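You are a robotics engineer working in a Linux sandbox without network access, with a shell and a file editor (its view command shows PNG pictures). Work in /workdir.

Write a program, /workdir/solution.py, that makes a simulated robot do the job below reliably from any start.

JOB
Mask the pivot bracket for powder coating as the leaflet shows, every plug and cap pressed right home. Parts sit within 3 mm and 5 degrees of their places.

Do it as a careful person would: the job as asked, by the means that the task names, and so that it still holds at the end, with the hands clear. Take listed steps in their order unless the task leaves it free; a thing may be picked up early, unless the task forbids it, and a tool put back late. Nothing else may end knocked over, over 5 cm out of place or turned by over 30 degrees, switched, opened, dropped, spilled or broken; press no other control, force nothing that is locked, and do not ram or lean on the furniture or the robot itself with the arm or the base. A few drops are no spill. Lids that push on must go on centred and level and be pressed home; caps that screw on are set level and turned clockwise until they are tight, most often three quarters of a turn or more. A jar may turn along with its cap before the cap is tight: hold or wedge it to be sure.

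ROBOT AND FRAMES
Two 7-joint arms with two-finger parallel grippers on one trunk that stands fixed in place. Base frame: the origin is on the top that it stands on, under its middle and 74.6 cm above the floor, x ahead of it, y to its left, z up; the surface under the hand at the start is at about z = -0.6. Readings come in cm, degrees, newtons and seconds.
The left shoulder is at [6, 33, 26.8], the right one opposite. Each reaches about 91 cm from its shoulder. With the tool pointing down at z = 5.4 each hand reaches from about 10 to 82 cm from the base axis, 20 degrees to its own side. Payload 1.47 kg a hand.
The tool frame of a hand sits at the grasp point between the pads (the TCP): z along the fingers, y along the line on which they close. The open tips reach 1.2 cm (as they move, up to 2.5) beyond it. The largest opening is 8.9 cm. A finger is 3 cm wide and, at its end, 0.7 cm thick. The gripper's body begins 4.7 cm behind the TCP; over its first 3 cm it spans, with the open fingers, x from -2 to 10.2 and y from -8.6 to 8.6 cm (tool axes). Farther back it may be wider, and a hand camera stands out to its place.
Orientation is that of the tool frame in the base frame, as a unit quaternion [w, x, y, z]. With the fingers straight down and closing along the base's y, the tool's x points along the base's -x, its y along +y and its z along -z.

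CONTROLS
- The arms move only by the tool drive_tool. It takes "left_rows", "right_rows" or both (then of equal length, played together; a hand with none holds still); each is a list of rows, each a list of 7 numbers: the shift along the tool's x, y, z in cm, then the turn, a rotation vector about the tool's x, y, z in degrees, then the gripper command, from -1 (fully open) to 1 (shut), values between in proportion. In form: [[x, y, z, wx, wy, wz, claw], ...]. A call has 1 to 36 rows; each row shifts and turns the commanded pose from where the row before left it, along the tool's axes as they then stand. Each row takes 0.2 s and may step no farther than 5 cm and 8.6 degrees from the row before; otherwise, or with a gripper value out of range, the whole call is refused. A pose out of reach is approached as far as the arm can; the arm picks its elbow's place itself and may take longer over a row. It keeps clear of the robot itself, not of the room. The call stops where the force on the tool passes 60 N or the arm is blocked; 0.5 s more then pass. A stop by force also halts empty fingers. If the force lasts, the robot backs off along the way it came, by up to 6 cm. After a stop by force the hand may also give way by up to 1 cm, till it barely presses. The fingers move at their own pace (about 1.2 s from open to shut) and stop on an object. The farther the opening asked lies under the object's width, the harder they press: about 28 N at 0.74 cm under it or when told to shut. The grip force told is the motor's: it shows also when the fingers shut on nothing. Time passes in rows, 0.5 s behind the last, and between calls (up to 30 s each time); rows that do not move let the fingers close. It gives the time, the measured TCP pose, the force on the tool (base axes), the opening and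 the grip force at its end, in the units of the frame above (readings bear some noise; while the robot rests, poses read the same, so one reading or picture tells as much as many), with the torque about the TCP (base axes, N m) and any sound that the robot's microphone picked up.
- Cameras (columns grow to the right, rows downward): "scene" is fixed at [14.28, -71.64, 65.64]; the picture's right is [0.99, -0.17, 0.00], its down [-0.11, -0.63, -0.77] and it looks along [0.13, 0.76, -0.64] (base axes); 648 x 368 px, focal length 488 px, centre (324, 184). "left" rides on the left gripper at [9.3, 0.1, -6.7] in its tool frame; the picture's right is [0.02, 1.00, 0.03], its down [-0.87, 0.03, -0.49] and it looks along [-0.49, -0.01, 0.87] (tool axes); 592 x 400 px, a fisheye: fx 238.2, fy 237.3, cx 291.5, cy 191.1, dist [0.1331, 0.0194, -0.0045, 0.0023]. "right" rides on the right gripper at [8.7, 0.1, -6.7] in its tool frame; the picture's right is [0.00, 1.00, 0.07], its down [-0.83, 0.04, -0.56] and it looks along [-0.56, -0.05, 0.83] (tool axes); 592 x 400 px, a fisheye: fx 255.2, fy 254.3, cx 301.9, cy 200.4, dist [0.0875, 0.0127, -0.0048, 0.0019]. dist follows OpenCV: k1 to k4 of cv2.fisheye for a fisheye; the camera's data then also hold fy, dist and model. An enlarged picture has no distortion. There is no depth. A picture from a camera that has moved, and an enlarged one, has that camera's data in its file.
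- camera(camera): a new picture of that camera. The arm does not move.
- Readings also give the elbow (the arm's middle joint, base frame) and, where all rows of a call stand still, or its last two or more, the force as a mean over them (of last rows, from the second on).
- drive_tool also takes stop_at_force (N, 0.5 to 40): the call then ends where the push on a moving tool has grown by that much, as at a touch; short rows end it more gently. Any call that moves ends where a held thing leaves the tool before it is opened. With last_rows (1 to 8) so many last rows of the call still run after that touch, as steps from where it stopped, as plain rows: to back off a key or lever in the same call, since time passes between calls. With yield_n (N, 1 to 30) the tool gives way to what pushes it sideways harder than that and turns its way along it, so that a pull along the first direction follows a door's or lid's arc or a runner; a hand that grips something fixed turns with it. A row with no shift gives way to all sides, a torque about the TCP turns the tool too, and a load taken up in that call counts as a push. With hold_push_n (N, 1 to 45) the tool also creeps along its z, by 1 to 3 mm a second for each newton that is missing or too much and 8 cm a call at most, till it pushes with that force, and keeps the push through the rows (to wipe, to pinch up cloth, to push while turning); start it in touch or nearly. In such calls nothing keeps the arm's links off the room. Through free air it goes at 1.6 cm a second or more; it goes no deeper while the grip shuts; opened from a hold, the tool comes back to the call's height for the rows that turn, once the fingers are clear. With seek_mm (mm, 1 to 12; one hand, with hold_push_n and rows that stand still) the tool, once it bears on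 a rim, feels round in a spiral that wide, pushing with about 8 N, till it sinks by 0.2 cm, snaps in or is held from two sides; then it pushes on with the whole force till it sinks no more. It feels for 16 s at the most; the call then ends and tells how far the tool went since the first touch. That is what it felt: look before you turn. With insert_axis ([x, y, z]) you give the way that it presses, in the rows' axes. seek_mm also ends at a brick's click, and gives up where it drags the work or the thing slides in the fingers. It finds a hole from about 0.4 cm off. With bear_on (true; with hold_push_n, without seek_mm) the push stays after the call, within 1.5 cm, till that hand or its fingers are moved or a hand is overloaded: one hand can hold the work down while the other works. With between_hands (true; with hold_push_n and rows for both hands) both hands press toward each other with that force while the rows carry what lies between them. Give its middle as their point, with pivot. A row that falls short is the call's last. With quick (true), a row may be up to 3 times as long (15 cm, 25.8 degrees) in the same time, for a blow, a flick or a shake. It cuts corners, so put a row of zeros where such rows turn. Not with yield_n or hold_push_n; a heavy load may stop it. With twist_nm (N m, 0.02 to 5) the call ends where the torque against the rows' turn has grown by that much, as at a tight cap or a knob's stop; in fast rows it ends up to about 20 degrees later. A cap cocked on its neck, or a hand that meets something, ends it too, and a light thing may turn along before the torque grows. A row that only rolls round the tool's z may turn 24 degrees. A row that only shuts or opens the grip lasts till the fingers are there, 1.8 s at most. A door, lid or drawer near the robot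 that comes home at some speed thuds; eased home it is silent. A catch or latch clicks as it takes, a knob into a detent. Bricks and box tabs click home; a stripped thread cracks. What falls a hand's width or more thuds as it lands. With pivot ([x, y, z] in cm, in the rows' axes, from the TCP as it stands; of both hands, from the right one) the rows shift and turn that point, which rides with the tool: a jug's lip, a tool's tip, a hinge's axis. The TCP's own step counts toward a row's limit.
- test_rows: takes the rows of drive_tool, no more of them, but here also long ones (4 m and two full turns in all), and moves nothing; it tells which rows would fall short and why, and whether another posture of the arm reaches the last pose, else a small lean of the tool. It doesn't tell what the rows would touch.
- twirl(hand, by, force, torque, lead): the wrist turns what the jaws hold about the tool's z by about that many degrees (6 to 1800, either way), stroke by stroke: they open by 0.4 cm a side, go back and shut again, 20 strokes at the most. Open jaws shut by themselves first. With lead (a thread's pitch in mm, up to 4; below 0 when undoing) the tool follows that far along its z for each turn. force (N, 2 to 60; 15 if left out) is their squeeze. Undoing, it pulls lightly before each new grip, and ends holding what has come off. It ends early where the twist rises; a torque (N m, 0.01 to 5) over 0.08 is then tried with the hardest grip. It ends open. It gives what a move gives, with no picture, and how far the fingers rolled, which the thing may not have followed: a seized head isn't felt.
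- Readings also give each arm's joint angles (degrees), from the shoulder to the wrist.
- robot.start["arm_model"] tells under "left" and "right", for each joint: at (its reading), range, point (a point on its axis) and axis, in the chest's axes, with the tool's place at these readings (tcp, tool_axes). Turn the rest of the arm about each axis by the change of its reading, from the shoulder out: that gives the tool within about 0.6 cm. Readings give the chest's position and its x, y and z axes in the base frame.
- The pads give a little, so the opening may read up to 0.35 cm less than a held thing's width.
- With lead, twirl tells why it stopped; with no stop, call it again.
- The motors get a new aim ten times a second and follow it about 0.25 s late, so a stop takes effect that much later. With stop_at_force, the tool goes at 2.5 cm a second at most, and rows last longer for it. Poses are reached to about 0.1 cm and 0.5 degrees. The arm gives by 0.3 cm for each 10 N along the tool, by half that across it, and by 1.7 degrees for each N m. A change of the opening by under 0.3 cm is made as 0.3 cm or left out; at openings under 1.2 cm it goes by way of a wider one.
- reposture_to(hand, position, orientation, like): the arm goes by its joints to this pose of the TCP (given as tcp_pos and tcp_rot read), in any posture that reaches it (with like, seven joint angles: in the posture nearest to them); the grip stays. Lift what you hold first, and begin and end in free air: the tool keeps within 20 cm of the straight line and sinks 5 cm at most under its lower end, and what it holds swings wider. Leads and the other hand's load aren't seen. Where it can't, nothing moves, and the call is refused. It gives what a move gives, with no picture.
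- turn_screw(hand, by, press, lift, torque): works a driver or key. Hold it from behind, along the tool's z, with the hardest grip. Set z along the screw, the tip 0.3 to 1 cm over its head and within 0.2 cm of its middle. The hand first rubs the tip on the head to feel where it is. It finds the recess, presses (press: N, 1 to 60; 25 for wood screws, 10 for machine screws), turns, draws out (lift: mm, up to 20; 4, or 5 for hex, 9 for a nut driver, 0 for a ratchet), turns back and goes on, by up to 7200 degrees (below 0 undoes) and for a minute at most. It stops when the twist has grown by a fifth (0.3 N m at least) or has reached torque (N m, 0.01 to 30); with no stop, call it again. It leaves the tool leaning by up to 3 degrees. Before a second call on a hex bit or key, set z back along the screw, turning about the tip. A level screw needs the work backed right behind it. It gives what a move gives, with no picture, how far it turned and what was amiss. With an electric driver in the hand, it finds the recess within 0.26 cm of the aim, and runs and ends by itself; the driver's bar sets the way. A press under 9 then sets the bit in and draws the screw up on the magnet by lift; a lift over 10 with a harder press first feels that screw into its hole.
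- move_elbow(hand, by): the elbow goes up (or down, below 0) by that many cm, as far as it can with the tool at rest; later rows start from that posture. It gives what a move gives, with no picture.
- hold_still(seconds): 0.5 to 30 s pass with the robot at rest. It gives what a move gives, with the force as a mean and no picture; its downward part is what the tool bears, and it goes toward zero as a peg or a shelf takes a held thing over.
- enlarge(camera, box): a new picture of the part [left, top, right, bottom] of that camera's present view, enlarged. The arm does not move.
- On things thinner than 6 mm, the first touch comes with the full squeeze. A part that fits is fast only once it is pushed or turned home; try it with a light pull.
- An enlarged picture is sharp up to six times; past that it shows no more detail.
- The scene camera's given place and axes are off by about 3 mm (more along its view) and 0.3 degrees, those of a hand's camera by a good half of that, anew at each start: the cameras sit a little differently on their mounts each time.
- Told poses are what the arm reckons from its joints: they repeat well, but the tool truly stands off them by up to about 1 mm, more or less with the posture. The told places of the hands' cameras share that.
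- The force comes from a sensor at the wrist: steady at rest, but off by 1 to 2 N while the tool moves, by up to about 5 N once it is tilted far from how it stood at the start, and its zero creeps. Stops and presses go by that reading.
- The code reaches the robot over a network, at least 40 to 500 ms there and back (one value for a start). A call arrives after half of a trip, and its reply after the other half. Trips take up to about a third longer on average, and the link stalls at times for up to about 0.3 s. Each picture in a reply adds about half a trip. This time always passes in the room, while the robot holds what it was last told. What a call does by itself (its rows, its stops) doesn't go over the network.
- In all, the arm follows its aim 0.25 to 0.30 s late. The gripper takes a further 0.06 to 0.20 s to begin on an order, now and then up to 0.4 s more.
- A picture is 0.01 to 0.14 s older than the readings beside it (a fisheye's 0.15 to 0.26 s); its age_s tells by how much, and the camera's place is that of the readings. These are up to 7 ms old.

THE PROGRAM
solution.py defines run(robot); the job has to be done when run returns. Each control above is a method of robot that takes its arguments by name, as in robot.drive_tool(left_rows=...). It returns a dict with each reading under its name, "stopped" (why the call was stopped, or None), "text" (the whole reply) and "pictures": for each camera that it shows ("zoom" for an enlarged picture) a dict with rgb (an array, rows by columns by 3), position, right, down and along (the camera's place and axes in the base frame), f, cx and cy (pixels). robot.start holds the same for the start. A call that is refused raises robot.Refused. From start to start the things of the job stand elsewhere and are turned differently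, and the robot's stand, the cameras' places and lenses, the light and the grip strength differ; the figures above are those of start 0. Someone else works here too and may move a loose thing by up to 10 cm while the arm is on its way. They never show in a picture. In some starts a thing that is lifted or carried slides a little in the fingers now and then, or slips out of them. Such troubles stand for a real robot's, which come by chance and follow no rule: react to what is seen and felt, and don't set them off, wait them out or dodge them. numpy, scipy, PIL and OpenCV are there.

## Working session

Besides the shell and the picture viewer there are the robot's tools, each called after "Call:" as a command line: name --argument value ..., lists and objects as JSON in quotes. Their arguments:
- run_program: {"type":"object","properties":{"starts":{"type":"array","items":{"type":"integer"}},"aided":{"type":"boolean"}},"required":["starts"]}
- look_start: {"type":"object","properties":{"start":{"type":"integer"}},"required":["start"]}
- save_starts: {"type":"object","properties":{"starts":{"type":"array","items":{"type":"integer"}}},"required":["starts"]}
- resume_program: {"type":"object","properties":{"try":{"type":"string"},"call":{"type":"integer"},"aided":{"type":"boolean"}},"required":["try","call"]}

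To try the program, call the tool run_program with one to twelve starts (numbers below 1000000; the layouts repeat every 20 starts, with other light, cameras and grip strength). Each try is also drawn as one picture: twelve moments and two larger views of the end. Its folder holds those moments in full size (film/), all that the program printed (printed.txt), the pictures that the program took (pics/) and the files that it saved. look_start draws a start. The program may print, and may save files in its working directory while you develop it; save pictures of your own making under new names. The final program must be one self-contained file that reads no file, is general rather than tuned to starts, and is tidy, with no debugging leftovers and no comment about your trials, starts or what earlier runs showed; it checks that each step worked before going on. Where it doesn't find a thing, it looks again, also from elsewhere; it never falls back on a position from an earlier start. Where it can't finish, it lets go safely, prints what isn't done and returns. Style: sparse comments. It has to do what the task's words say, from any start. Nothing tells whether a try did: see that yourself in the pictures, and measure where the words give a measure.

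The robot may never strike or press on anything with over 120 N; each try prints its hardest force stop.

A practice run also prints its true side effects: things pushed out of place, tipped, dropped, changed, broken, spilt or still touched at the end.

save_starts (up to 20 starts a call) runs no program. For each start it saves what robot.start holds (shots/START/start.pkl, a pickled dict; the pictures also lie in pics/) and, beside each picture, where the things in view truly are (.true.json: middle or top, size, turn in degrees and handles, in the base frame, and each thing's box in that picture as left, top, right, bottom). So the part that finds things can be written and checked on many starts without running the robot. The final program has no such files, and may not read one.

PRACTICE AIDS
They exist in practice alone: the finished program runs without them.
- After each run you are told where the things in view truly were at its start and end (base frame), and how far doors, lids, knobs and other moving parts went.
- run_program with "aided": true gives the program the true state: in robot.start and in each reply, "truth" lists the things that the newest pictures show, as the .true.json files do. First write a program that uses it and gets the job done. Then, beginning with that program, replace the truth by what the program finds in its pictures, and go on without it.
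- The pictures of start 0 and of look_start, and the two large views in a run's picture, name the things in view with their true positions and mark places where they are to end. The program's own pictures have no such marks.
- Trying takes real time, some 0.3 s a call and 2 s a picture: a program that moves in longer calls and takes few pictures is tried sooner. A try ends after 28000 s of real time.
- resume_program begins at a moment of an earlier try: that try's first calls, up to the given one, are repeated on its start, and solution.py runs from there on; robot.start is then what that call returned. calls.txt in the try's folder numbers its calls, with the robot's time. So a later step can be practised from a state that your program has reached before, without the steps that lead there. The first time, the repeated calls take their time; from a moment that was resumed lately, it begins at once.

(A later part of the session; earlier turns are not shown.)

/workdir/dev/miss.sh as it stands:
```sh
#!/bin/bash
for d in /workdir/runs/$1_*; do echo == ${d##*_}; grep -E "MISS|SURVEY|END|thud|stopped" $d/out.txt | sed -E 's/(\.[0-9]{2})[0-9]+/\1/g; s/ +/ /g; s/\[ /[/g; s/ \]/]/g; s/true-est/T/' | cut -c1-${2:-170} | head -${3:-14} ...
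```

Call:
run_program --starts '[73,74,75,76,77,78,79,80,81,82,83,87]'

```text
start 73: the program ran to its end; ended at 1099 s after 1076 calls; force stops 2, the hardest at 60 N; side effects: none; picture: runs/049_start73/film.png
truly, at the start (base frame, cm): medium masking plug middle [28.4, 21.5, 1.3], turned 123.0 degrees; medium masking plug middle [33.1, 18.6, 1.3], turned 61.0 degrees; large masking plug middle [23.7, 24.3, 1.3], turned 70.0 degrees; small masking plug middle [20.8, 19.7, 1.3], turned 17.0 degrees; small masking plug middle [25.5, 16.8, 1.3], turned 9.0 degrees; small masking plug middle [30.2, 13.9, 1.3], turned 106.0 degrees; small masking plug middle [18.4, 28.2, -0.1], turned 55.0 degrees; small masking plug middle [22.6, 12.1, 1.3], turned -42.0 degrees; thin masking cap middle [40.1, -35.8, 1.5], turned -97.0 degrees; thin masking cap middle [46.6, -37.6, 2.2], turned -125.0 degrees; thin masking cap middle [35.3, -39.9, 2.2], turned 127.0 degrees; thin masking cap middle [38.5, -43.2, 2.2], turned -66.0 degrees; wide masking cap middle [37.5, -32.9, 2.5], turned 51.0 degrees; wide masking cap middle [34.0, -35.5, 2.5], turned 37.0 degrees; plug board middle [25.5, 16.8, 0.0], turned -32.0 degrees; leaflet middle [57.4, -5.2, 12.3], turned -68.0 degrees
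truly, at the end (base frame, cm): medium masking plug middle [41.4, -16.5, 5.2], turned 125.0 degrees; medium masking plug middle [30.4, -0.8, 5.2], turned -58.0 degrees; large masking plug middle [35.0, -9.2, 3.7], turned 69.0 degrees; small masking plug middle [36.7, -2.6, 7.9], turned 92.0 degrees; small masking plug middle [37.0, -20.1, 1.9], turned 39.0 degrees; small masking plug middle [30.9, -12.1, 1.9], turned 120.0 degrees; small masking plug middle [41.9, -9.9, 7.9], turned 142.0 degrees; small masking plug middle [25.5, -3.7, 1.9], turned -42.0 degrees; thin masking cap middle [34.0, -16.1, 2.9], turned 148.0 degrees; thin masking cap middle [32.1, -5.2, 2.8], turned 26.0 degrees; thin masking cap middle [28.2, -7.9, 2.8], turned -114.0 degrees; thin masking cap middle [37.9, -13.3, 2.8], turned -7.0 degrees; wide masking cap middle [33.2, 2.3, 9.1], turned 139.0 degrees; wide masking cap middle [45.3, -14.9, 9.2], turned 141.0 degrees; offcuts tub middle [30.6, 47.2, 3.9], turned -46.0 degrees; peg board middle [39.9, -37.6, 0.5], turned -48.0 degrees

start 74: the program ran to its end; ended at 1061 s after 995 calls; force stops 0; side effects: none; picture: runs/049_start74/film.png
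truly, at the start (base frame, cm): medium masking plug middle [28.1, 21.8, 2.2], turned -136.0 degrees; medium masking plug middle [40.5, 13.8, 1.0], turned 139.0 degrees; large masking plug middle [48.3, 34.4, 1.6], turned -172.0 degrees; small masking plug middle [22.4, 27.0, 2.2], turned 179.0 degrees; small masking plug middle [22.6, 21.5, 2.2], turned -12.0 degrees; small masking plug middle [22.9, 16.1, 2.2], turned 178.0 degrees; small masking plug middle [16.9, 26.8, 2.2], turned 129.0 degrees; small masking plug middle [17.1, 21.3, 2.2], turned 61.0 degrees; thin masking cap middle [34.4, -35.3, 2.4], turned -38.0 degrees; thin masking cap middle [40.4, -41.4, 3.1], turned 117.0 degrees; thin masking cap middle [30.9, -40.3, 3.1], turned 158.0 degrees; thin masking cap middle [31.5, -43.1, 3.1], turned 29.0 degrees; wide masking cap middle [34.9, -29.8, 3.4], turned 45.0 degrees; wide masking cap middle [28.5, -33.9, 3.4], turned 127.0 degrees; plug board middle [22.6, 21.5, 0.8], turned -88.0 degrees; leaflet middle [60.6, -12.3, 13.2], turned -103.0 degrees
truly, at the end (base frame, cm): medium masking plug middle [38.6, 1.8, 6.1], turned 96.0 degrees; medium masking plug middle [40.6, -17.3, 6.1], turned 96.0 degrees; large masking plug middle [38.5, -7.9, 4.6], turned 98.0 degrees; small masking plug middle [32.9, 1.5, 2.9], turned -106.0 degrees; small masking plug middle [35.0, -18.4, 2.8], turned 33.0 degrees; small masking plug middle [33.5, -8.4, 2.8], turned -152.0 degrees; small masking plug middle [44.1, -11.8, 8.8], turned -171.0 degrees; small masking plug middle [43.2, -2.9, 8.8], turned 151.0 degrees; thin masking cap middle [34.2, -13.4, 3.7], turned 154.0 degrees; thin masking cap middle [39.0, -12.9, 3.7], turned -78.0 degrees; thin masking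 cap middle [33.2, -3.4, 3.7], turned -156.0 degrees; thin masking cap middle [38.0, -2.9, 3.7], turned 134.0 degrees; wide masking cap middle [42.5, 3.1, 10.0], turned 103.0 degrees; wide masking cap middle [44.8, -17.8, 10.0], turned 127.0 degrees; peg board middle [33.6, -37.5, 1.3], turned -64.0 degrees; plug board middle [22.6, 21.5, 0.8], turned -87.0 degrees

start 75: the program ran to its end; ended at 1015 s after 896 calls; force stops 0; side effects: none; picture: runs/049_start75/film.png
truly, at the start (base frame, cm): medium masking plug middle [34.0, 15.7, 1.6], turned 108.0 degrees; medium masking plug middle [37.0, 11.1, 1.6], turned 82.0 degrees; large masking plug middle [44.0, 25.6, 1.0], turned 27.0 degrees; small masking plug middle [26.3, 17.1, 1.6], turned -105.0 degrees; small masking plug middle [29.4, 12.6, 1.6], turned -29.0 degrees; small masking plug middle [32.5, 8.0, 1.6], turned 167.0 degrees; small masking plug middle [20.9, 29.5, 0.1], turned 147.0 degrees; small masking plug middle [24.8, 9.5, 1.6], turned 174.0 degrees; thin masking cap middle [39.0, -36.5, 2.5], turned 50.0 degrees; thin masking cap middle [44.2, -44.0, 2.5], turned -175.0 degrees; thin masking cap middle [34.4, -42.4, 2.5], turned 171.0 degrees; thin masking cap middle [39.6, -46.4, 2.5], turned 4.0 degrees; wide masking cap middle [39.6, -33.3, 2.8], turned 59.0 degrees; wide masking cap middle [33.5, -34.9, 2.8], turned -77.0 degrees; plug board middle [29.4, 12.6, 0.2], turned -56.0 degrees; leaflet middle [63.9, -11.3, 12.6], turned -84.0 degrees
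truly, at the end (base frame, cm): medium masking plug middle [41.9, -20.1, 5.5], turned 105.0 degrees; medium masking plug middle [37.0, -1.5, 5.5], turned 105.0 degrees; large masking plug middle [38.4, -11.1, 4.0], turned -48.0 degrees; small masking plug middle [31.4, -2.6, 2.2], turned -134.0 degrees; small masking plug middle [36.5, -22.0, 2.2], turned -44.0 degrees; small masking plug middle [33.6, -12.4, 2.2], turned 167.0 degrees; small masking plug middle [44.6, -14.1, 8.2], turned -122.0 degrees; small masking plug middle [42.3, -5.4, 8.2], turned -172.0 degrees; thin masking cap middle [32.5, -7.5, 3.1], turned 141.0 degrees; thin masking cap middle [37.1, -6.3, 3.1], turned -102.0 degrees; thin masking cap middle [35.0, -17.2, 3.1], turned -93.0 degrees; thin masking cap middle [39.7, -15.9, 3.1], turned -132.0 degrees; wide masking cap middle [40.7, 0.4, 9.4], turned 133.0 degrees; wide masking cap middle [46.1, -19.9, 9.4], turned 8.0 degrees; peg board middle [38.5, -39.4, 0.7], turned -57.0 degrees; offcuts tub middle [51.8, 48.0, 4.3], turned -71.0 degrees

start 76: the program ran to its end; ended at 1250 s after 1084 calls; force stops 0; side effects: none; picture: runs/049_start76/film.png
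truly, at the start (base frame, cm): medium masking plug middle [50.6, 34.6, 2.0], turned 107.0 degrees; medium masking plug middle [51.8, 29.2, 2.0], turned 92.0 degrees; large masking plug middle [49.4, 39.9, 2.0], turned -33.0 degrees; small masking plug middle [44.1, 38.7, 2.0], turned -59.0 degrees; small masking plug middle [45.3, 33.3, 2.0], turned 67.0 degrees; small masking plug middle [46.5, 28.0, 2.0], turned -141.0 degrees; small masking plug middle [38.7, 37.5, 2.0], turned -51.0 degrees; small masking plug middle [39.9, 32.1, 2.0], turned -95.0 degrees; thin masking cap middle [26.6, -17.1, 2.9], turned 30.0 degrees; thin masking cap middle [42.7, -29.0, 0.4], turned -18.0 degrees; thin masking cap middle [19.3, -20.5, 2.9], turned 103.0 degrees; thin masking cap middle [19.6, -25.1, 2.2], turned 136.0 degrees; wide masking cap middle [26.7, -13.5, 2.5], turned -121.0 degrees; wide masking cap middle [19.1, -11.4, 3.2], turned -50.0 degrees; leaflet middle [58.8, -3.8, 13.0], turned -92.0 degrees; plug board middle [45.3, 33.3, 0.6], turned -77.0 degrees
truly, at the end (base frame, cm): medium masking plug middle [37.5, -4.2, 5.9], turned 90.0 degrees; medium masking plug middle [37.4, 15.0, 5.9], turned 90.0 degrees; large masking plug middle [36.3, 5.4, 4.4], turned -153.0 degrees; small masking plug middle [31.6, 15.4, 2.6], turned -148.0 degrees; small masking plug middle [31.8, -4.6, 2.6], turned 7.0 degrees; small masking plug middle [31.3, 5.4, 2.6], turned 173.0 degrees; small masking plug middle [41.5, 1.0, 8.6], turned -126.0 degrees; small masking plug middle [41.5, 10.0, 8.6], turned -155.0 degrees; thin masking cap middle [36.3, 10.4, 3.6], turned 105.0 degrees; thin masking cap middle [31.5, 10.4, 3.5], turned 154.0 degrees; thin masking cap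 middle [36.3, 0.4, 3.5], turned -165.0 degrees; thin masking cap middle [31.5, 0.4, 3.5], turned 39.0 degrees; wide masking cap middle [41.6, -5.0, 9.9], turned -139.0 degrees; wide masking cap middle [41.4, 16.0, 9.8], turned -47.0 degrees; plug board middle [45.3, 33.3, 0.6], turned -77.0 degrees; peg board middle [22.6, -18.4, 1.1], turned -83.0 degrees

start 77: the program ran to its end; ended at 1138 s after 978 calls; force stops 1, the hardest at 60 N; side effects: none; picture: runs/049_start77/film.png
truly, at the start (base frame, cm): medium masking plug middle [26.6, 15.6, 1.4], turned -135.0 degrees; medium masking plug middle [52.6, 9.6, 0.2], turned -133.0 degrees; large masking plug middle [53.7, 26.7, 0.8], turned 64.0 degrees; small masking plug middle [21.1, 21.1, 1.4], turned 140.0 degrees; small masking plug middle [21.1, 15.6, 1.4], turned -125.0 degrees; small masking plug middle [41.9, 11.7, 0.0], turned 83.0 degrees; small masking plug middle [26.2, 32.4, 0.0], turned 69.0 degrees; small masking plug middle [15.6, 15.7, 1.4], turned 163.0 degrees; thin masking cap middle [32.6, -38.5, 2.3], turned 98.0 degrees; thin masking cap middle [34.9, -44.2, 2.3], turned 133.0 degrees; thin masking cap middle [27.9, -37.0, 2.3], turned -113.0 degrees; thin masking cap middle [28.0, -43.6, 2.3], turned 138.0 degrees; wide masking cap middle [33.0, -34.1, 2.6], turned 82.0 degrees; wide masking cap middle [29.0, -32.1, 2.6], turned 127.0 degrees; leaflet middle [61.3, -15.8, 12.4], turned -73.0 degrees; peg board middle [31.4, -38.3, 0.6], turned -80.0 degrees
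truly, at the end (base frame, cm): medium masking plug middle [35.9, 3.4, 5.3], turned 94.0 degrees; medium masking plug middle [37.6, -15.7, 5.4], turned -85.0 degrees; large masking plug middle [35.7, -6.3, 3.9], turned -26.0 degrees; small masking plug middle [30.2, 3.3, 2.0], turned -145.0 degrees; small masking plug middle [30.7, -6.7, 2.0], turned -115.0 degrees; small masking plug middle [40.4, -1.3, 8.1], turned -120.0 degrees; small masking plug middle [41.2, -10.3, 8.0], turned -139.0 degrees; small masking plug middle [31.9, -16.6, 2.0], turned 118.0 degrees; thin masking cap middle [36.1, -11.3, 2.9], turned -127.0 degrees; thin masking cap middle [35.2, -1.3, 2.9], turned -122.0 degrees; thin masking cap middle [31.3, -11.7, 2.9], turned -95.0 degrees; thin masking cap middle [30.5, -1.7, 2.9], turned -80.0 degrees; wide masking cap middle [39.9, 4.6, 9.3], turned 140.0 degrees; wide masking cap middle [41.8, -16.3, 9.3], turned 140.0 degrees; peg board middle [31.4, -38.3, 0.6], turned -80.0 degrees; offcuts tub middle [56.9, 48.2, 4.1], turned -69.0 degrees

start 78: the program ran to its end; ended at 1316 s after 1043 calls; force stops 3, the hardest at 68 N; side effects: none; picture: runs/049_start78/film.png
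truly, at the start (base frame, cm): medium masking plug middle [32.3, 21.2, 1.9], turned 116.0 degrees; medium masking plug middle [32.4, 15.7, 1.9], turned 146.0 degrees; large masking plug middle [32.2, 26.7, 1.9], turned -166.0 degrees; small masking plug middle [26.7, 26.7, 1.9], turned -144.0 degrees; small masking plug middle [26.8, 21.2, 1.9], turned 43.0 degrees; small masking plug middle [26.9, 15.7, 1.9], turned 63.0 degrees; small masking plug middle [19.9, 41.3, 0.5], turned 58.0 degrees; small masking plug middle [21.3, 21.1, 1.9], turned -141.0 degrees; thin masking cap middle [33.5, -36.9, 2.8], turned 131.0 degrees; thin masking cap middle [34.9, -41.2, 2.8], turned -13.0 degrees; thin masking cap middle [29.9, -36.3, 2.8], turned 2.0 degrees; thin masking cap middle [29.2, -40.5, 2.8], turned 88.0 degrees; wide masking cap middle [37.3, -31.4, 3.1], turned 145.0 degrees; wide masking cap middle [33.5, -28.1, 3.1], turned 113.0 degrees; plug board middle [26.8, 21.2, 0.5], turned -89.0 degrees; leaflet middle [59.4, 9.5, 12.9], turned -92.0 degrees
truly, at the end (base frame, cm): medium masking plug middle [32.6, -13.1, 5.8], turned 91.0 degrees; medium masking plug middle [32.0, 6.1, 5.8], turned 92.0 degrees; large masking plug middle [31.2, -3.6, 4.3], turned 105.0 degrees; small masking plug middle [26.3, 6.3, 2.5], turned 108.0 degrees; small masking plug middle [26.9, -13.7, 2.5], turned 26.0 degrees; small masking plug middle [26.2, -3.7, 2.5], turned 34.0 degrees; small masking plug middle [36.5, -7.9, 8.5], turned 175.0 degrees; small masking plug middle [36.2, 1.1, 8.5], turned -110.0 degrees; thin masking cap middle [26.2, 1.3, 3.5], turned -120.0 degrees; thin masking cap middle [31.3, -8.6, 3.4], turned 131.0 degrees; thin masking cap middle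 [31.0, 1.4, 3.4], turned -121.0 degrees; thin masking cap middle [26.6, -8.7, 3.4], turned 100.0 degrees; wide masking cap middle [36.0, 7.1, 9.7], turned -152.0 degrees; wide masking cap middle [36.7, -13.9, 9.7], turned 171.0 degrees; peg board middle [32.7, -35.6, 1.0], turned -109.0 degrees; plug board middle [26.8, 21.2, 0.5], turned -89.0 degrees

start 79: the program ran to its end; ended at 977 s after 951 calls; force stops 1, the hardest at 67 N; side effects: none; picture: runs/049_start79/film.png
truly, at the start (base frame, cm): medium masking plug middle [41.0, 24.0, 1.7], turned 67.0 degrees; medium masking plug middle [40.1, 18.6, 1.7], turned -170.0 degrees; large masking plug middle [41.9, 29.4, 1.7], turned -161.0 degrees; small masking plug middle [36.5, 30.3, 1.7], turned 58.0 degrees; small masking plug middle [35.6, 24.9, 1.7], turned -167.0 degrees; small masking plug middle [34.7, 19.4, 1.7], turned 8.0 degrees; small masking plug middle [31.0, 31.2, 1.7], turned 133.0 degrees; small masking plug middle [30.1, 25.7, 1.7], turned 36.0 degrees; thin masking cap middle [30.1, -35.0, 2.6], turned 53.0 degrees; thin masking cap middle [42.6, -39.5, 0.1], turned 89.0 degrees; thin masking cap middle [23.2, -35.0, 2.6], turned -66.0 degrees; thin masking cap middle [23.0, -41.0, 2.6], turned 97.0 degrees; wide masking cap middle [29.5, -29.9, 2.9], turned -133.0 degrees; wide masking cap middle [22.7, -30.8, 2.9], turned -79.0 degrees; plug board middle [35.6, 24.9, 0.3], turned -99.0 degrees; leaflet middle [63.8, -3.5, 12.7], turned -98.0 degrees
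truly, at the end (base frame, cm): medium masking plug middle [39.4, 2.5, 5.6], turned 88.0 degrees; medium masking plug middle [38.5, -16.7, 5.6], turned 88.0 degrees; large masking plug middle [37.8, -7.0, 4.1], turned 94.0 degrees; small masking plug middle [32.8, -6.8, 2.3], turned -2.0 degrees; small masking plug middle [33.6, 3.2, 2.3], turned 134.0 degrees; small masking plug middle [32.8, -16.8, 2.3], turned -52.0 degrees; small masking plug middle [43.2, -2.8, 8.3], turned 102.0 degrees; small masking plug middle [42.8, -11.7, 8.3], turned 21.0 degrees; thin masking cap middle [38.1, -2.0, 3.2], turned 159.0 degrees; thin masking cap middle [32.8, -11.8, 3.2], turned 120.0 degrees; thin masking cap middle [37.6, -12.0, 3.2], turned 70.0 degrees; thin masking cap middle [33.3, -1.8, 3.2], turned -159.0 degrees; wide masking cap middle [42.6, -17.7, 9.5], turned -133.0 degrees; wide masking cap middle [43.5, 3.2, 9.5], turned -124.0 degrees; peg board middle [25.0, -36.6, 0.8], turned -97.0 degrees; plug board middle [35.6, 24.9, 0.3], turned -99.0 degrees

start 80: the program ran to its end; ended at 1612 s after 1113 calls; force stops 0; side effects: none; picture: runs/049_start80/film.png
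truly, at the start (base frame, cm): medium masking plug middle [30.1, 33.6, 1.7], turned 82.0 degrees; medium masking plug middle [33.2, 29.0, 1.7], turned 137.0 degrees; large masking plug middle [40.1, 40.7, 1.1], turned 110.0 degrees; small masking plug middle [22.5, 35.0, 1.7], turned -147.0 degrees; small masking plug middle [25.6, 30.5, 1.7], turned 156.0 degrees; small masking plug middle [28.6, 25.9, 1.7], turned -22.0 degrees; small masking plug middle [17.9, 31.9, 1.7], turned 41.0 degrees; small masking plug middle [21.0, 27.4, 1.7], turned -6.0 degrees; thin masking cap middle [30.6, -23.7, 2.6], turned -138.0 degrees; thin masking cap middle [30.9, -29.2, 1.9], turned 174.0 degrees; thin masking cap middle [24.4, -28.6, 2.6], turned -19.0 degrees; thin masking cap middle [26.9, -31.5, 2.6], turned 11.0 degrees; wide masking cap middle [29.0, -18.7, 2.9], turned -9.0 degrees; wide masking cap middle [20.5, -24.3, 2.2], turned -49.0 degrees; leaflet middle [60.2, 1.1, 12.7], turned -81.0 degrees; plug board middle [25.6, 30.5, 0.3], turned -56.0 degrees
truly, at the end (base frame, cm): medium masking plug middle [36.7, 11.0, 5.6], turned -87.0 degrees; medium masking plug middle [37.7, -8.2, 5.6], turned 93.0 degrees; large masking plug middle [36.1, 1.3, 4.1], turned 5.0 degrees; small masking plug middle [32.0, -8.9, 2.3], turned -87.0 degrees; small masking plug middle [31.0, 11.1, 2.4], turned -159.0 degrees; small masking plug middle [31.1, 1.1, 2.4], turned -22.0 degrees; small masking plug middle [41.5, -2.9, 8.3], turned -63.0 degrees; small masking plug middle [41.0, 6.1, 8.3], turned 54.0 degrees; thin masking cap middle [36.3, -3.7, 3.2], turned -48.0 degrees; thin masking cap middle [31.5, -3.9, 3.2], turned 153.0 degrees; thin masking cap middle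 [31.0, 6.1, 3.2], turned -34.0 degrees; thin masking cap middle [35.8, 6.3, 3.2], turned 146.0 degrees; wide masking cap middle [40.8, 12.1, 9.5], turned 22.0 degrees; wide masking cap middle [41.8, -8.9, 9.5], turned -45.0 degrees; plug board middle [25.5, 30.5, 0.3], turned -56.0 degrees; peg board middle [26.6, -26.5, 0.8], turned -70.0 degrees

start 81: the program ran to its end; ended at 1043 s after 1009 calls; force stops 0; side effects: none; picture: runs/049_start81/film.png
truly, at the start (base frame, cm): medium masking plug middle [28.4, 11.1, 2.1], turned 80.0 degrees; medium masking plug middle [24.9, 6.8, 2.1], turned -95.0 degrees; large masking plug middle [40.4, 26.1, 1.5], turned 86.0 degrees; small masking plug middle [27.5, 18.8, 2.1], turned -177.0 degrees; small masking plug middle [24.1, 14.5, 2.1], turned -68.0 degrees; small masking plug middle [20.6, 10.2, 2.1], turned -52.0 degrees; small masking plug middle [23.2, 22.2, 2.1], turned 113.0 degrees; small masking plug middle [19.8, 17.9, 2.1], turned 79.0 degrees; thin masking cap middle [35.9, -40.0, 2.3], turned 158.0 degrees; thin masking cap middle [32.9, -45.8, 3.0], turned -84.0 degrees; thin masking cap middle [27.2, -39.5, 2.3], turned -140.0 degrees; thin masking cap middle [28.0, -47.8, 3.0], turned -75.0 degrees; wide masking cap middle [32.6, -37.3, 3.3], turned 150.0 degrees; wide masking cap middle [29.6, -36.0, 3.3], turned 168.0 degrees; plug board middle [24.1, 14.5, 0.8], turned -129.0 degrees; leaflet middle [65.6, 3.3, 13.1], turned -92.0 degrees
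truly, at the end (base frame, cm): medium masking plug middle [40.9, -2.5, 6.1], turned 95.0 degrees; medium masking plug middle [42.7, -21.6, 6.1], turned -85.0 degrees; large masking plug middle [40.7, -12.2, 4.5], turned 1.0 degrees; small masking plug middle [35.7, -12.6, 2.7], turned 153.0 degrees; small masking plug middle [37.0, -22.6, 2.7], turned -80.0 degrees; small masking plug middle [45.5, -7.2, 8.7], turned -52.0 degrees; small masking plug middle [35.2, -2.6, 2.7], turned 173.0 degrees; small masking plug middle [46.3, -16.2, 8.7], turned 117.0 degrees; thin masking cap middle [35.5, -7.6, 3.6], turned 151.0 degrees; thin masking cap middle [40.2, -7.2, 3.6], turned 125.0 degrees; thin masking cap middle [36.4, -17.6, 3.6], turned 152.0 degrees; thin masking cap middle [41.2, -17.2, 3.6], turned 179.0 degrees; wide masking cap middle [44.9, -1.2, 9.9], turned -84.0 degrees; wide masking cap middle [46.8, -22.2, 9.9], turned -159.0 degrees; peg board middle [31.0, -41.1, 1.3], turned -89.0 degrees; plug board middle [24.1, 14.5, 0.8], turned -129.0 degrees

start 82: the program ran to its end; ended at 1227 s after 1147 calls; force stops 0; side effects: none; picture: runs/049_start82/film.png
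truly, at the start (base frame, cm): medium masking plug middle [40.8, 27.5, 1.9], turned 128.0 degrees; medium masking plug middle [46.7, 15.0, 0.7], turned 62.0 degrees; large masking plug middle [54.1, 26.9, 1.3], turned -19.0 degrees; small masking plug middle [35.0, 32.7, 1.9], turned 58.0 degrees; small masking plug middle [35.3, 27.2, 1.9], turned -13.0 degrees; small masking plug middle [35.6, 21.7, 1.9], turned -176.0 degrees; small masking plug middle [38.9, 39.8, 0.4], turned 88.0 degrees; small masking plug middle [29.8, 26.8, 1.9], turned 97.0 degrees; thin masking cap middle [26.9, -35.5, 2.1], turned -109.0 degrees; thin masking cap middle [30.6, -39.5, 2.1], turned 162.0 degrees; thin masking cap middle [22.7, -31.2, 2.8], turned 96.0 degrees; thin masking cap middle [20.5, -37.4, 2.1], turned 47.0 degrees; wide masking cap middle [29.1, -30.5, 2.4], turned 22.0 degrees; wide masking cap middle [26.9, -27.1, 3.1], turned -109.0 degrees; leaflet middle [58.0, -14.5, 12.9], turned -100.0 degrees; plug board middle [35.3, 27.2, 0.5], turned -86.0 degrees
truly, at the end (base frame, cm): medium masking plug middle [37.5, 8.0, 5.8], turned 89.0 degrees; medium masking plug middle [37.1, -11.2, 5.8], turned 87.0 degrees; large masking plug middle [36.2, -1.6, 4.3], turned -124.0 degrees; small masking plug middle [31.8, 8.5, 2.5], turned -18.0 degrees; small masking plug middle [31.4, -11.5, 2.5], turned -77.0 degrees; small masking plug middle [31.2, -1.5, 2.5], turned 142.0 degrees; small masking plug middle [41.3, -6.2, 8.5], turned -146.0 degrees; small masking plug middle [41.5, 2.8, 8.5], turned 78.0 degrees; thin masking cap middle [31.3, -6.5, 3.4], turned -82.0 degrees; thin masking cap middle [36.3, 3.4, 3.4], turned 165.0 degrees; thin masking cap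 middle [36.1, -6.6, 3.4], turned 70.0 degrees; thin masking cap middle [31.5, 3.5, 3.4], turned 101.0 degrees; wide masking cap middle [41.2, -12.2, 9.7], turned 132.0 degrees; wide masking cap middle [41.6, 8.8, 9.7], turned -7.0 degrees; peg board middle [26.8, -33.3, 1.0], turned -99.0 degrees; plug board middle [35.3, 27.2, 0.5], turned -86.0 degrees

start 83: the program ran to its end; ended at 1168 s after 1021 calls; force stops 1, the hardest at 60 N; side effects: none; picture: runs/049_start83/film.png
truly, at the start (base frame, cm): medium masking plug middle [40.3, 29.9, 2.1], turned -18.0 degrees; medium masking plug middle [41.1, 24.4, 2.1], turned 53.0 degrees; large masking plug middle [39.4, 35.3, 2.1], turned -121.0 degrees; small masking plug middle [34.0, 34.5, 2.1], turned 45.0 degrees; small masking plug middle [34.9, 29.0, 2.1], turned -150.0 degrees; small masking plug middle [35.7, 23.6, 2.1], turned 113.0 degrees; small masking plug middle [22.2, 41.0, 0.6], turned 110.0 degrees; small masking plug middle [29.4, 28.2, 2.1], turned 40.0 degrees; thin masking cap middle [24.4, -20.4, 2.3], turned -122.0 degrees; thin masking cap middle [20.1, -28.7, 3.0], turned 52.0 degrees; thin masking cap middle [17.4, -21.0, 3.0], turned -88.0 degrees; thin masking cap middle [16.3, -24.4, 3.0], turned 35.0 degrees; wide masking cap middle [22.7, -17.5, 3.3], turned 46.0 degrees; wide masking cap middle [17.0, -15.3, 3.3], turned 0.0 degrees; leaflet middle [58.8, -11.7, 13.1], turned -91.0 degrees; peg board middle [19.4, -21.1, 1.2], turned -96.0 degrees
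truly, at the end (base frame, cm): medium masking plug middle [36.2, -7.8, 6.0], turned -97.0 degrees; medium masking plug middle [38.7, 11.2, 6.0], turned 83.0 degrees; large masking plug middle [36.3, 1.9, 4.5], turned 119.0 degrees; small masking plug middle [33.1, 12.4, 2.7], turned -44.0 degrees; small masking plug middle [30.4, -7.4, 2.7], turned 133.0 degrees; small masking plug middle [31.4, 2.5, 2.7], turned 53.0 degrees; small masking plug middle [40.9, -3.3, 8.7], turned -138.0 degrees; small masking plug middle [42.1, 5.6, 8.7], turned 25.0 degrees; thin masking cap middle [30.9, -2.5, 3.6], turned 64.0 degrees; thin masking cap middle [37.0, 6.8, 3.6], turned -112.0 degrees; thin masking cap middle [35.7, -3.1, 3.6], turned 108.0 degrees; thin masking cap middle [32.3, 7.5, 3.6], turned -40.0 degrees; wide masking cap middle [42.9, 11.6, 9.9], turned 2.0 degrees; wide masking cap middle [40.1, -9.2, 10.0], turned -60.0 degrees; plug board middle [34.9, 29.0, 0.7], turned -81.0 degrees; peg board middle [19.4, -21.1, 1.2], turned -96.0 degrees

start 87: the program ran to its end; ended at 1133 s after 990 calls; force stops 0; side effects: none; picture: runs/049_start87/film.png
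truly, at the start (base frame, cm): medium masking plug middle [25.5, 13.5, 1.5], turned 0.0 degrees; medium masking plug middle [24.9, 8.0, 1.5], turned 60.0 degrees; large masking plug middle [30.8, 21.1, 0.9], turned -136.0 degrees; small masking plug middle [20.8, 19.6, 1.5], turned -179.0 degrees; small masking plug middle [20.1, 14.2, 1.5], turned -175.0 degrees; small masking plug middle [19.4, 8.7, 1.5], turned 172.0 degrees; small masking plug middle [23.6, 35.1, 0.1], turned 90.0 degrees; small masking plug middle [14.6, 14.9, 1.5], turned -155.0 degrees; thin masking cap middle [42.1, -37.9, 2.4], turned -7.0 degrees; thin masking cap middle [43.4, -43.0, 2.4], turned 13.0 degrees; thin masking cap middle [35.0, -39.0, 1.7], turned 121.0 degrees; thin masking cap middle [35.4, -43.9, 1.7], turned 38.0 degrees; wide masking cap middle [41.5, -28.8, 2.7], turned 14.0 degrees; wide masking cap middle [34.7, -32.0, 2.7], turned 175.0 degrees; plug board middle [20.1, 14.2, 0.2], turned -97.0 degrees; leaflet middle [68.7, -4.9, 12.5], turned -74.0 degrees
truly, at the end (base frame, cm): medium masking plug middle [40.6, 2.2, 5.5], turned -80.0 degrees; medium masking plug middle [43.9, -16.7, 5.5], turned -86.0 degrees; large masking plug middle [41.1, -7.5, 3.9], turned 149.0 degrees; small masking plug middle [36.2, -8.3, 2.1], turned -165.0 degrees; small masking plug middle [34.9, 1.6, 2.2], turned -128.0 degrees; small masking plug middle [38.3, -18.1, 2.1], turned 172.0 degrees; small masking plug middle [47.0, -11.0, 8.1], turned -146.0 degrees; small masking plug middle [45.5, -2.1, 8.1], turned 160.0 degrees; thin masking cap middle [40.3, -2.5, 3.0], turned 4.0 degrees; thin masking cap middle [42.0, -12.4, 3.0], turned 133.0 degrees; thin masking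 cap middle [35.6, -3.4, 3.0], turned 154.0 degrees; thin masking cap middle [37.3, -13.2, 3.0], turned 157.0 degrees; wide masking cap middle [44.5, 3.8, 9.3], turned 72.0 degrees; wide masking cap middle [48.1, -16.9, 9.3], turned -124.0 degrees; peg board middle [38.9, -36.6, 0.7], turned -77.0 degrees; offcuts tub middle [56.0, 50.2, 3.9], turned -104.0 degrees
```

```bash
cd /workdir && cp -r src backup/src_049 && dev/miss.sh 049 170 | grep -v "heard: snap" | head -80; wc -l src/*.py
```

```text
== start73
 572 MISS in pick : the grip missed | [18.34 28.24 2.08] -153.67 30 [5.3 -15.2 -3.9 174.4 17.1 48.7 -166.3] 4.4 0.0 ['pick']
 584 MISS in fit_one : the part is no longer there | [18.99 24.55 15.69] -80.96 -5 [-4.9 -84.9 38.5 171.8 33.3 91.9 -81.] 3.0 0.0 ['fit_one']
1099 END 14 (<F [35.15 -9.21 1.43] 35.2> <F [35.01 -9.2 1.45] 35.1>) cpu 76 elbow 33.51
   inspects 14 picks 16  <F [30.88 47.44 -0.95] -46.9> [2, 1, 5, 4, 2] 15s
== start74
 794 MISS in fit_one : the part is no longer there | [9.55 51.98 17.16] -64.31 -5 [-56. -70.2 -18.1 172.1 -22.2 75. -121.7] 3.01 0.1 ['fit_one']
1061 END 14 (<F [38.5 -7.93 2.24] 6.2> <F [38.58 -7.97 2.25] 5.8>) cpu 71 elbow 37.71
   inspects 20 picks 15  <F [60.31 49.88 -0.15] -13.1> [3, 1, 5, 6, 2] 16s
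== start75
1014 END 14 (<F [38.44 -11.18 1.69] 14.8> <F [38.34 -11.05 1.63] 14.8>) cpu 69 elbow 34.89
   inspects 14 picks 15  <F [52.16 48.09 -0.77] 18.8> [2, 1, 5, 4, 2] 14s
== start76
 932 ! [] stopped in row 14 (right hand): the held thing left the tool; the commanded pose is now th F [1. 0.1 0.4]
 932 MISS in go : stopped in row 14 (right hand): the held thing left the tool; the commanded pose is now the measured one | [33.54 -6.45 13.67] 122.72 -10.58 [8.5 -8.8 3
 946 MISS in fit_one : the part is no longer there | [33.13 -3.21 16.55] 103.98 -5 [17.7 -7.3 31.3 134.2 -0.4 54.6 -55.1] 2.99 0.1 ['fit_one']
1250 END 14 (<F [36.34 5.44 2.09] 0.4> <F [36.33 5.43 2.11] 0.2>) cpu 83 elbow 24.61
   inspects 16 picks 19  <F [65.84 55.03 -0.29] 4.4> [2, 1, 6, 4, 1] 15s
== start77
1137 END 14 (<F [35.73 -6.22 1.46] 5.1> <F [35.72 -6.26 1.5] 5.0>) cpu 70 elbow 37.5
   inspects 14 picks 15  <F [56.94 48.19 -0.9 ] 23.1> [2, 1, 5, 4, 2] 14s
== start78
1316 END 14 (<F [31.23 -3.57 2.] 1.8> <F [31.2 -3.59 1.97] 1.8>) cpu 80 elbow 32.6
   inspects 14 picks 15  <F [58.16 53.62 -0.43] -16.2> [2, 1, 5, 4, 2] 15s
== start79
 977 END 14 (<F [37.91 -7.06 1.72] -2.6> <F [37.86 -7.01 1.74] -2.6>) cpu 68 elbow 36.9
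   inspects 15 picks 14  <F [67.16 47.34 -0.66] -6.2> [2, 1, 5, 4, 2] 15s
== start80
 261 MISS in insert : the part does not go on | [32.56 10.08 7.73] -177.20 -29.87 [20.7 -12.3 24.3 162.4 -64.9 18.5 -71.2] 1.57 18.5 ['insert']
1436 MISS in fit_one : the part is no longer there | [28.68 -9.82 16.34] 130.17 -5 [3.3 -32.1 44. 150.2 19.7 56. -98.9] 3.01 0.1 ['fit_one']
1612 END 14 (<F [36.18 1.33 1.87] 2.8> <F [36.09 1.45 1.85] 3.0>) cpu 77 elbow 34.01
   inspects 30 picks 16  <F [62.09 57.84 -0.55] -14.4> [2, 1, 5, 4, 2] 15s
== start81
 864 ! ['heard: thud'] stopped in row 21 (right hand): the held thing left the tool; the commanded pose is now th F [0.4 0.6 -0.2]
 864 MISS in go : stopped in row 21 (right hand): the held thing left the tool; the commanded pose is now the measured one | [43.62 -36.29 13.72] -0.45 1.14 [-57. -16.9 5
1043 END 14 (<F [40.67 -12.17 2.2] 5.4> <F [40.58 -12.01 2.18] 5.4>) cpu 73 elbow 31.99
   inspects 16 picks 15  <F [64.53 45.84 -0.22] -24.4> [2, 1, 5, 4, 2] 15s
== start82
 671 MISS in insert : the part has slid in the fingers | [36.28 3.39 7.28] 180.0 -20.01 [-66. -19.8 121.8 138.3 -0.4 20.1 -120.5] 1.33 12.3 ['insert', 'start_cap']
 868 MISS in go : a pose is out of reach | [29.44 4.73 18.27] -30.09 59.82 [-31.4 -41.7 105.1 122. -20. 63.2 113.9] 1.11 8.3 ['go', 'move']
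1227 END 14 (<F [36.18 -1.68 1.97] -1.1> <F [36.14 -1.57 1.97] -1.1>) cpu 70 elbow 35.8
   inspects 17 picks 18  <F [65.09 50.53 -0.43] 53.1> [2, 1, 5, 4, 2] 13s
== start83
 401 ! [] stopped in row 6 (left hand): the held thing left the tool; the commanded pose is now the F [0.7 0.1 0.3]
 401 MISS in go : stopped in row 6 (left hand): the held thing left the tool; the commanded pose is now the measured one | [34.3 23.35 13.82] -100.55 -0.66 [-4.3 -29.1 24
1168 END 14 (<F [36.41 1.83 2.23] -7.5> <F [36.44 1.85 2.22] -7.7>) cpu 79 elbow 31.7
   inspects 14 picks 17  <F [72.97 45.   -0.18] -17.5> [2, 1, 5, 7, 2] 14s
== start87
 765 MISS in insert : the part has slid in the fingers | [40.39 -2.48 6.39] 179.99 -9.92 [15.8 12.1 26.6 136. -25.8 28.3 -116.] 1.33 13.3 ['insert', 'start_cap']
1132 END 14 (<F [41.15 -7.49 1.63] 9.9> <F [41.18 -7.44 1.63] 9.8>) cpu 72 elbow 37.0
   inspects 18 picks 15  <F [56.09 50.16 -0.77] -12.5> [2, 1, 5, 4, 2] 14s
  375 src/a_base.py
  238 src/b_scene.py
  301 src/c_parts.py
  197 src/d_bench.py
  255 src/e_plan.py
  537 src/f_job.py
 1903 total
```

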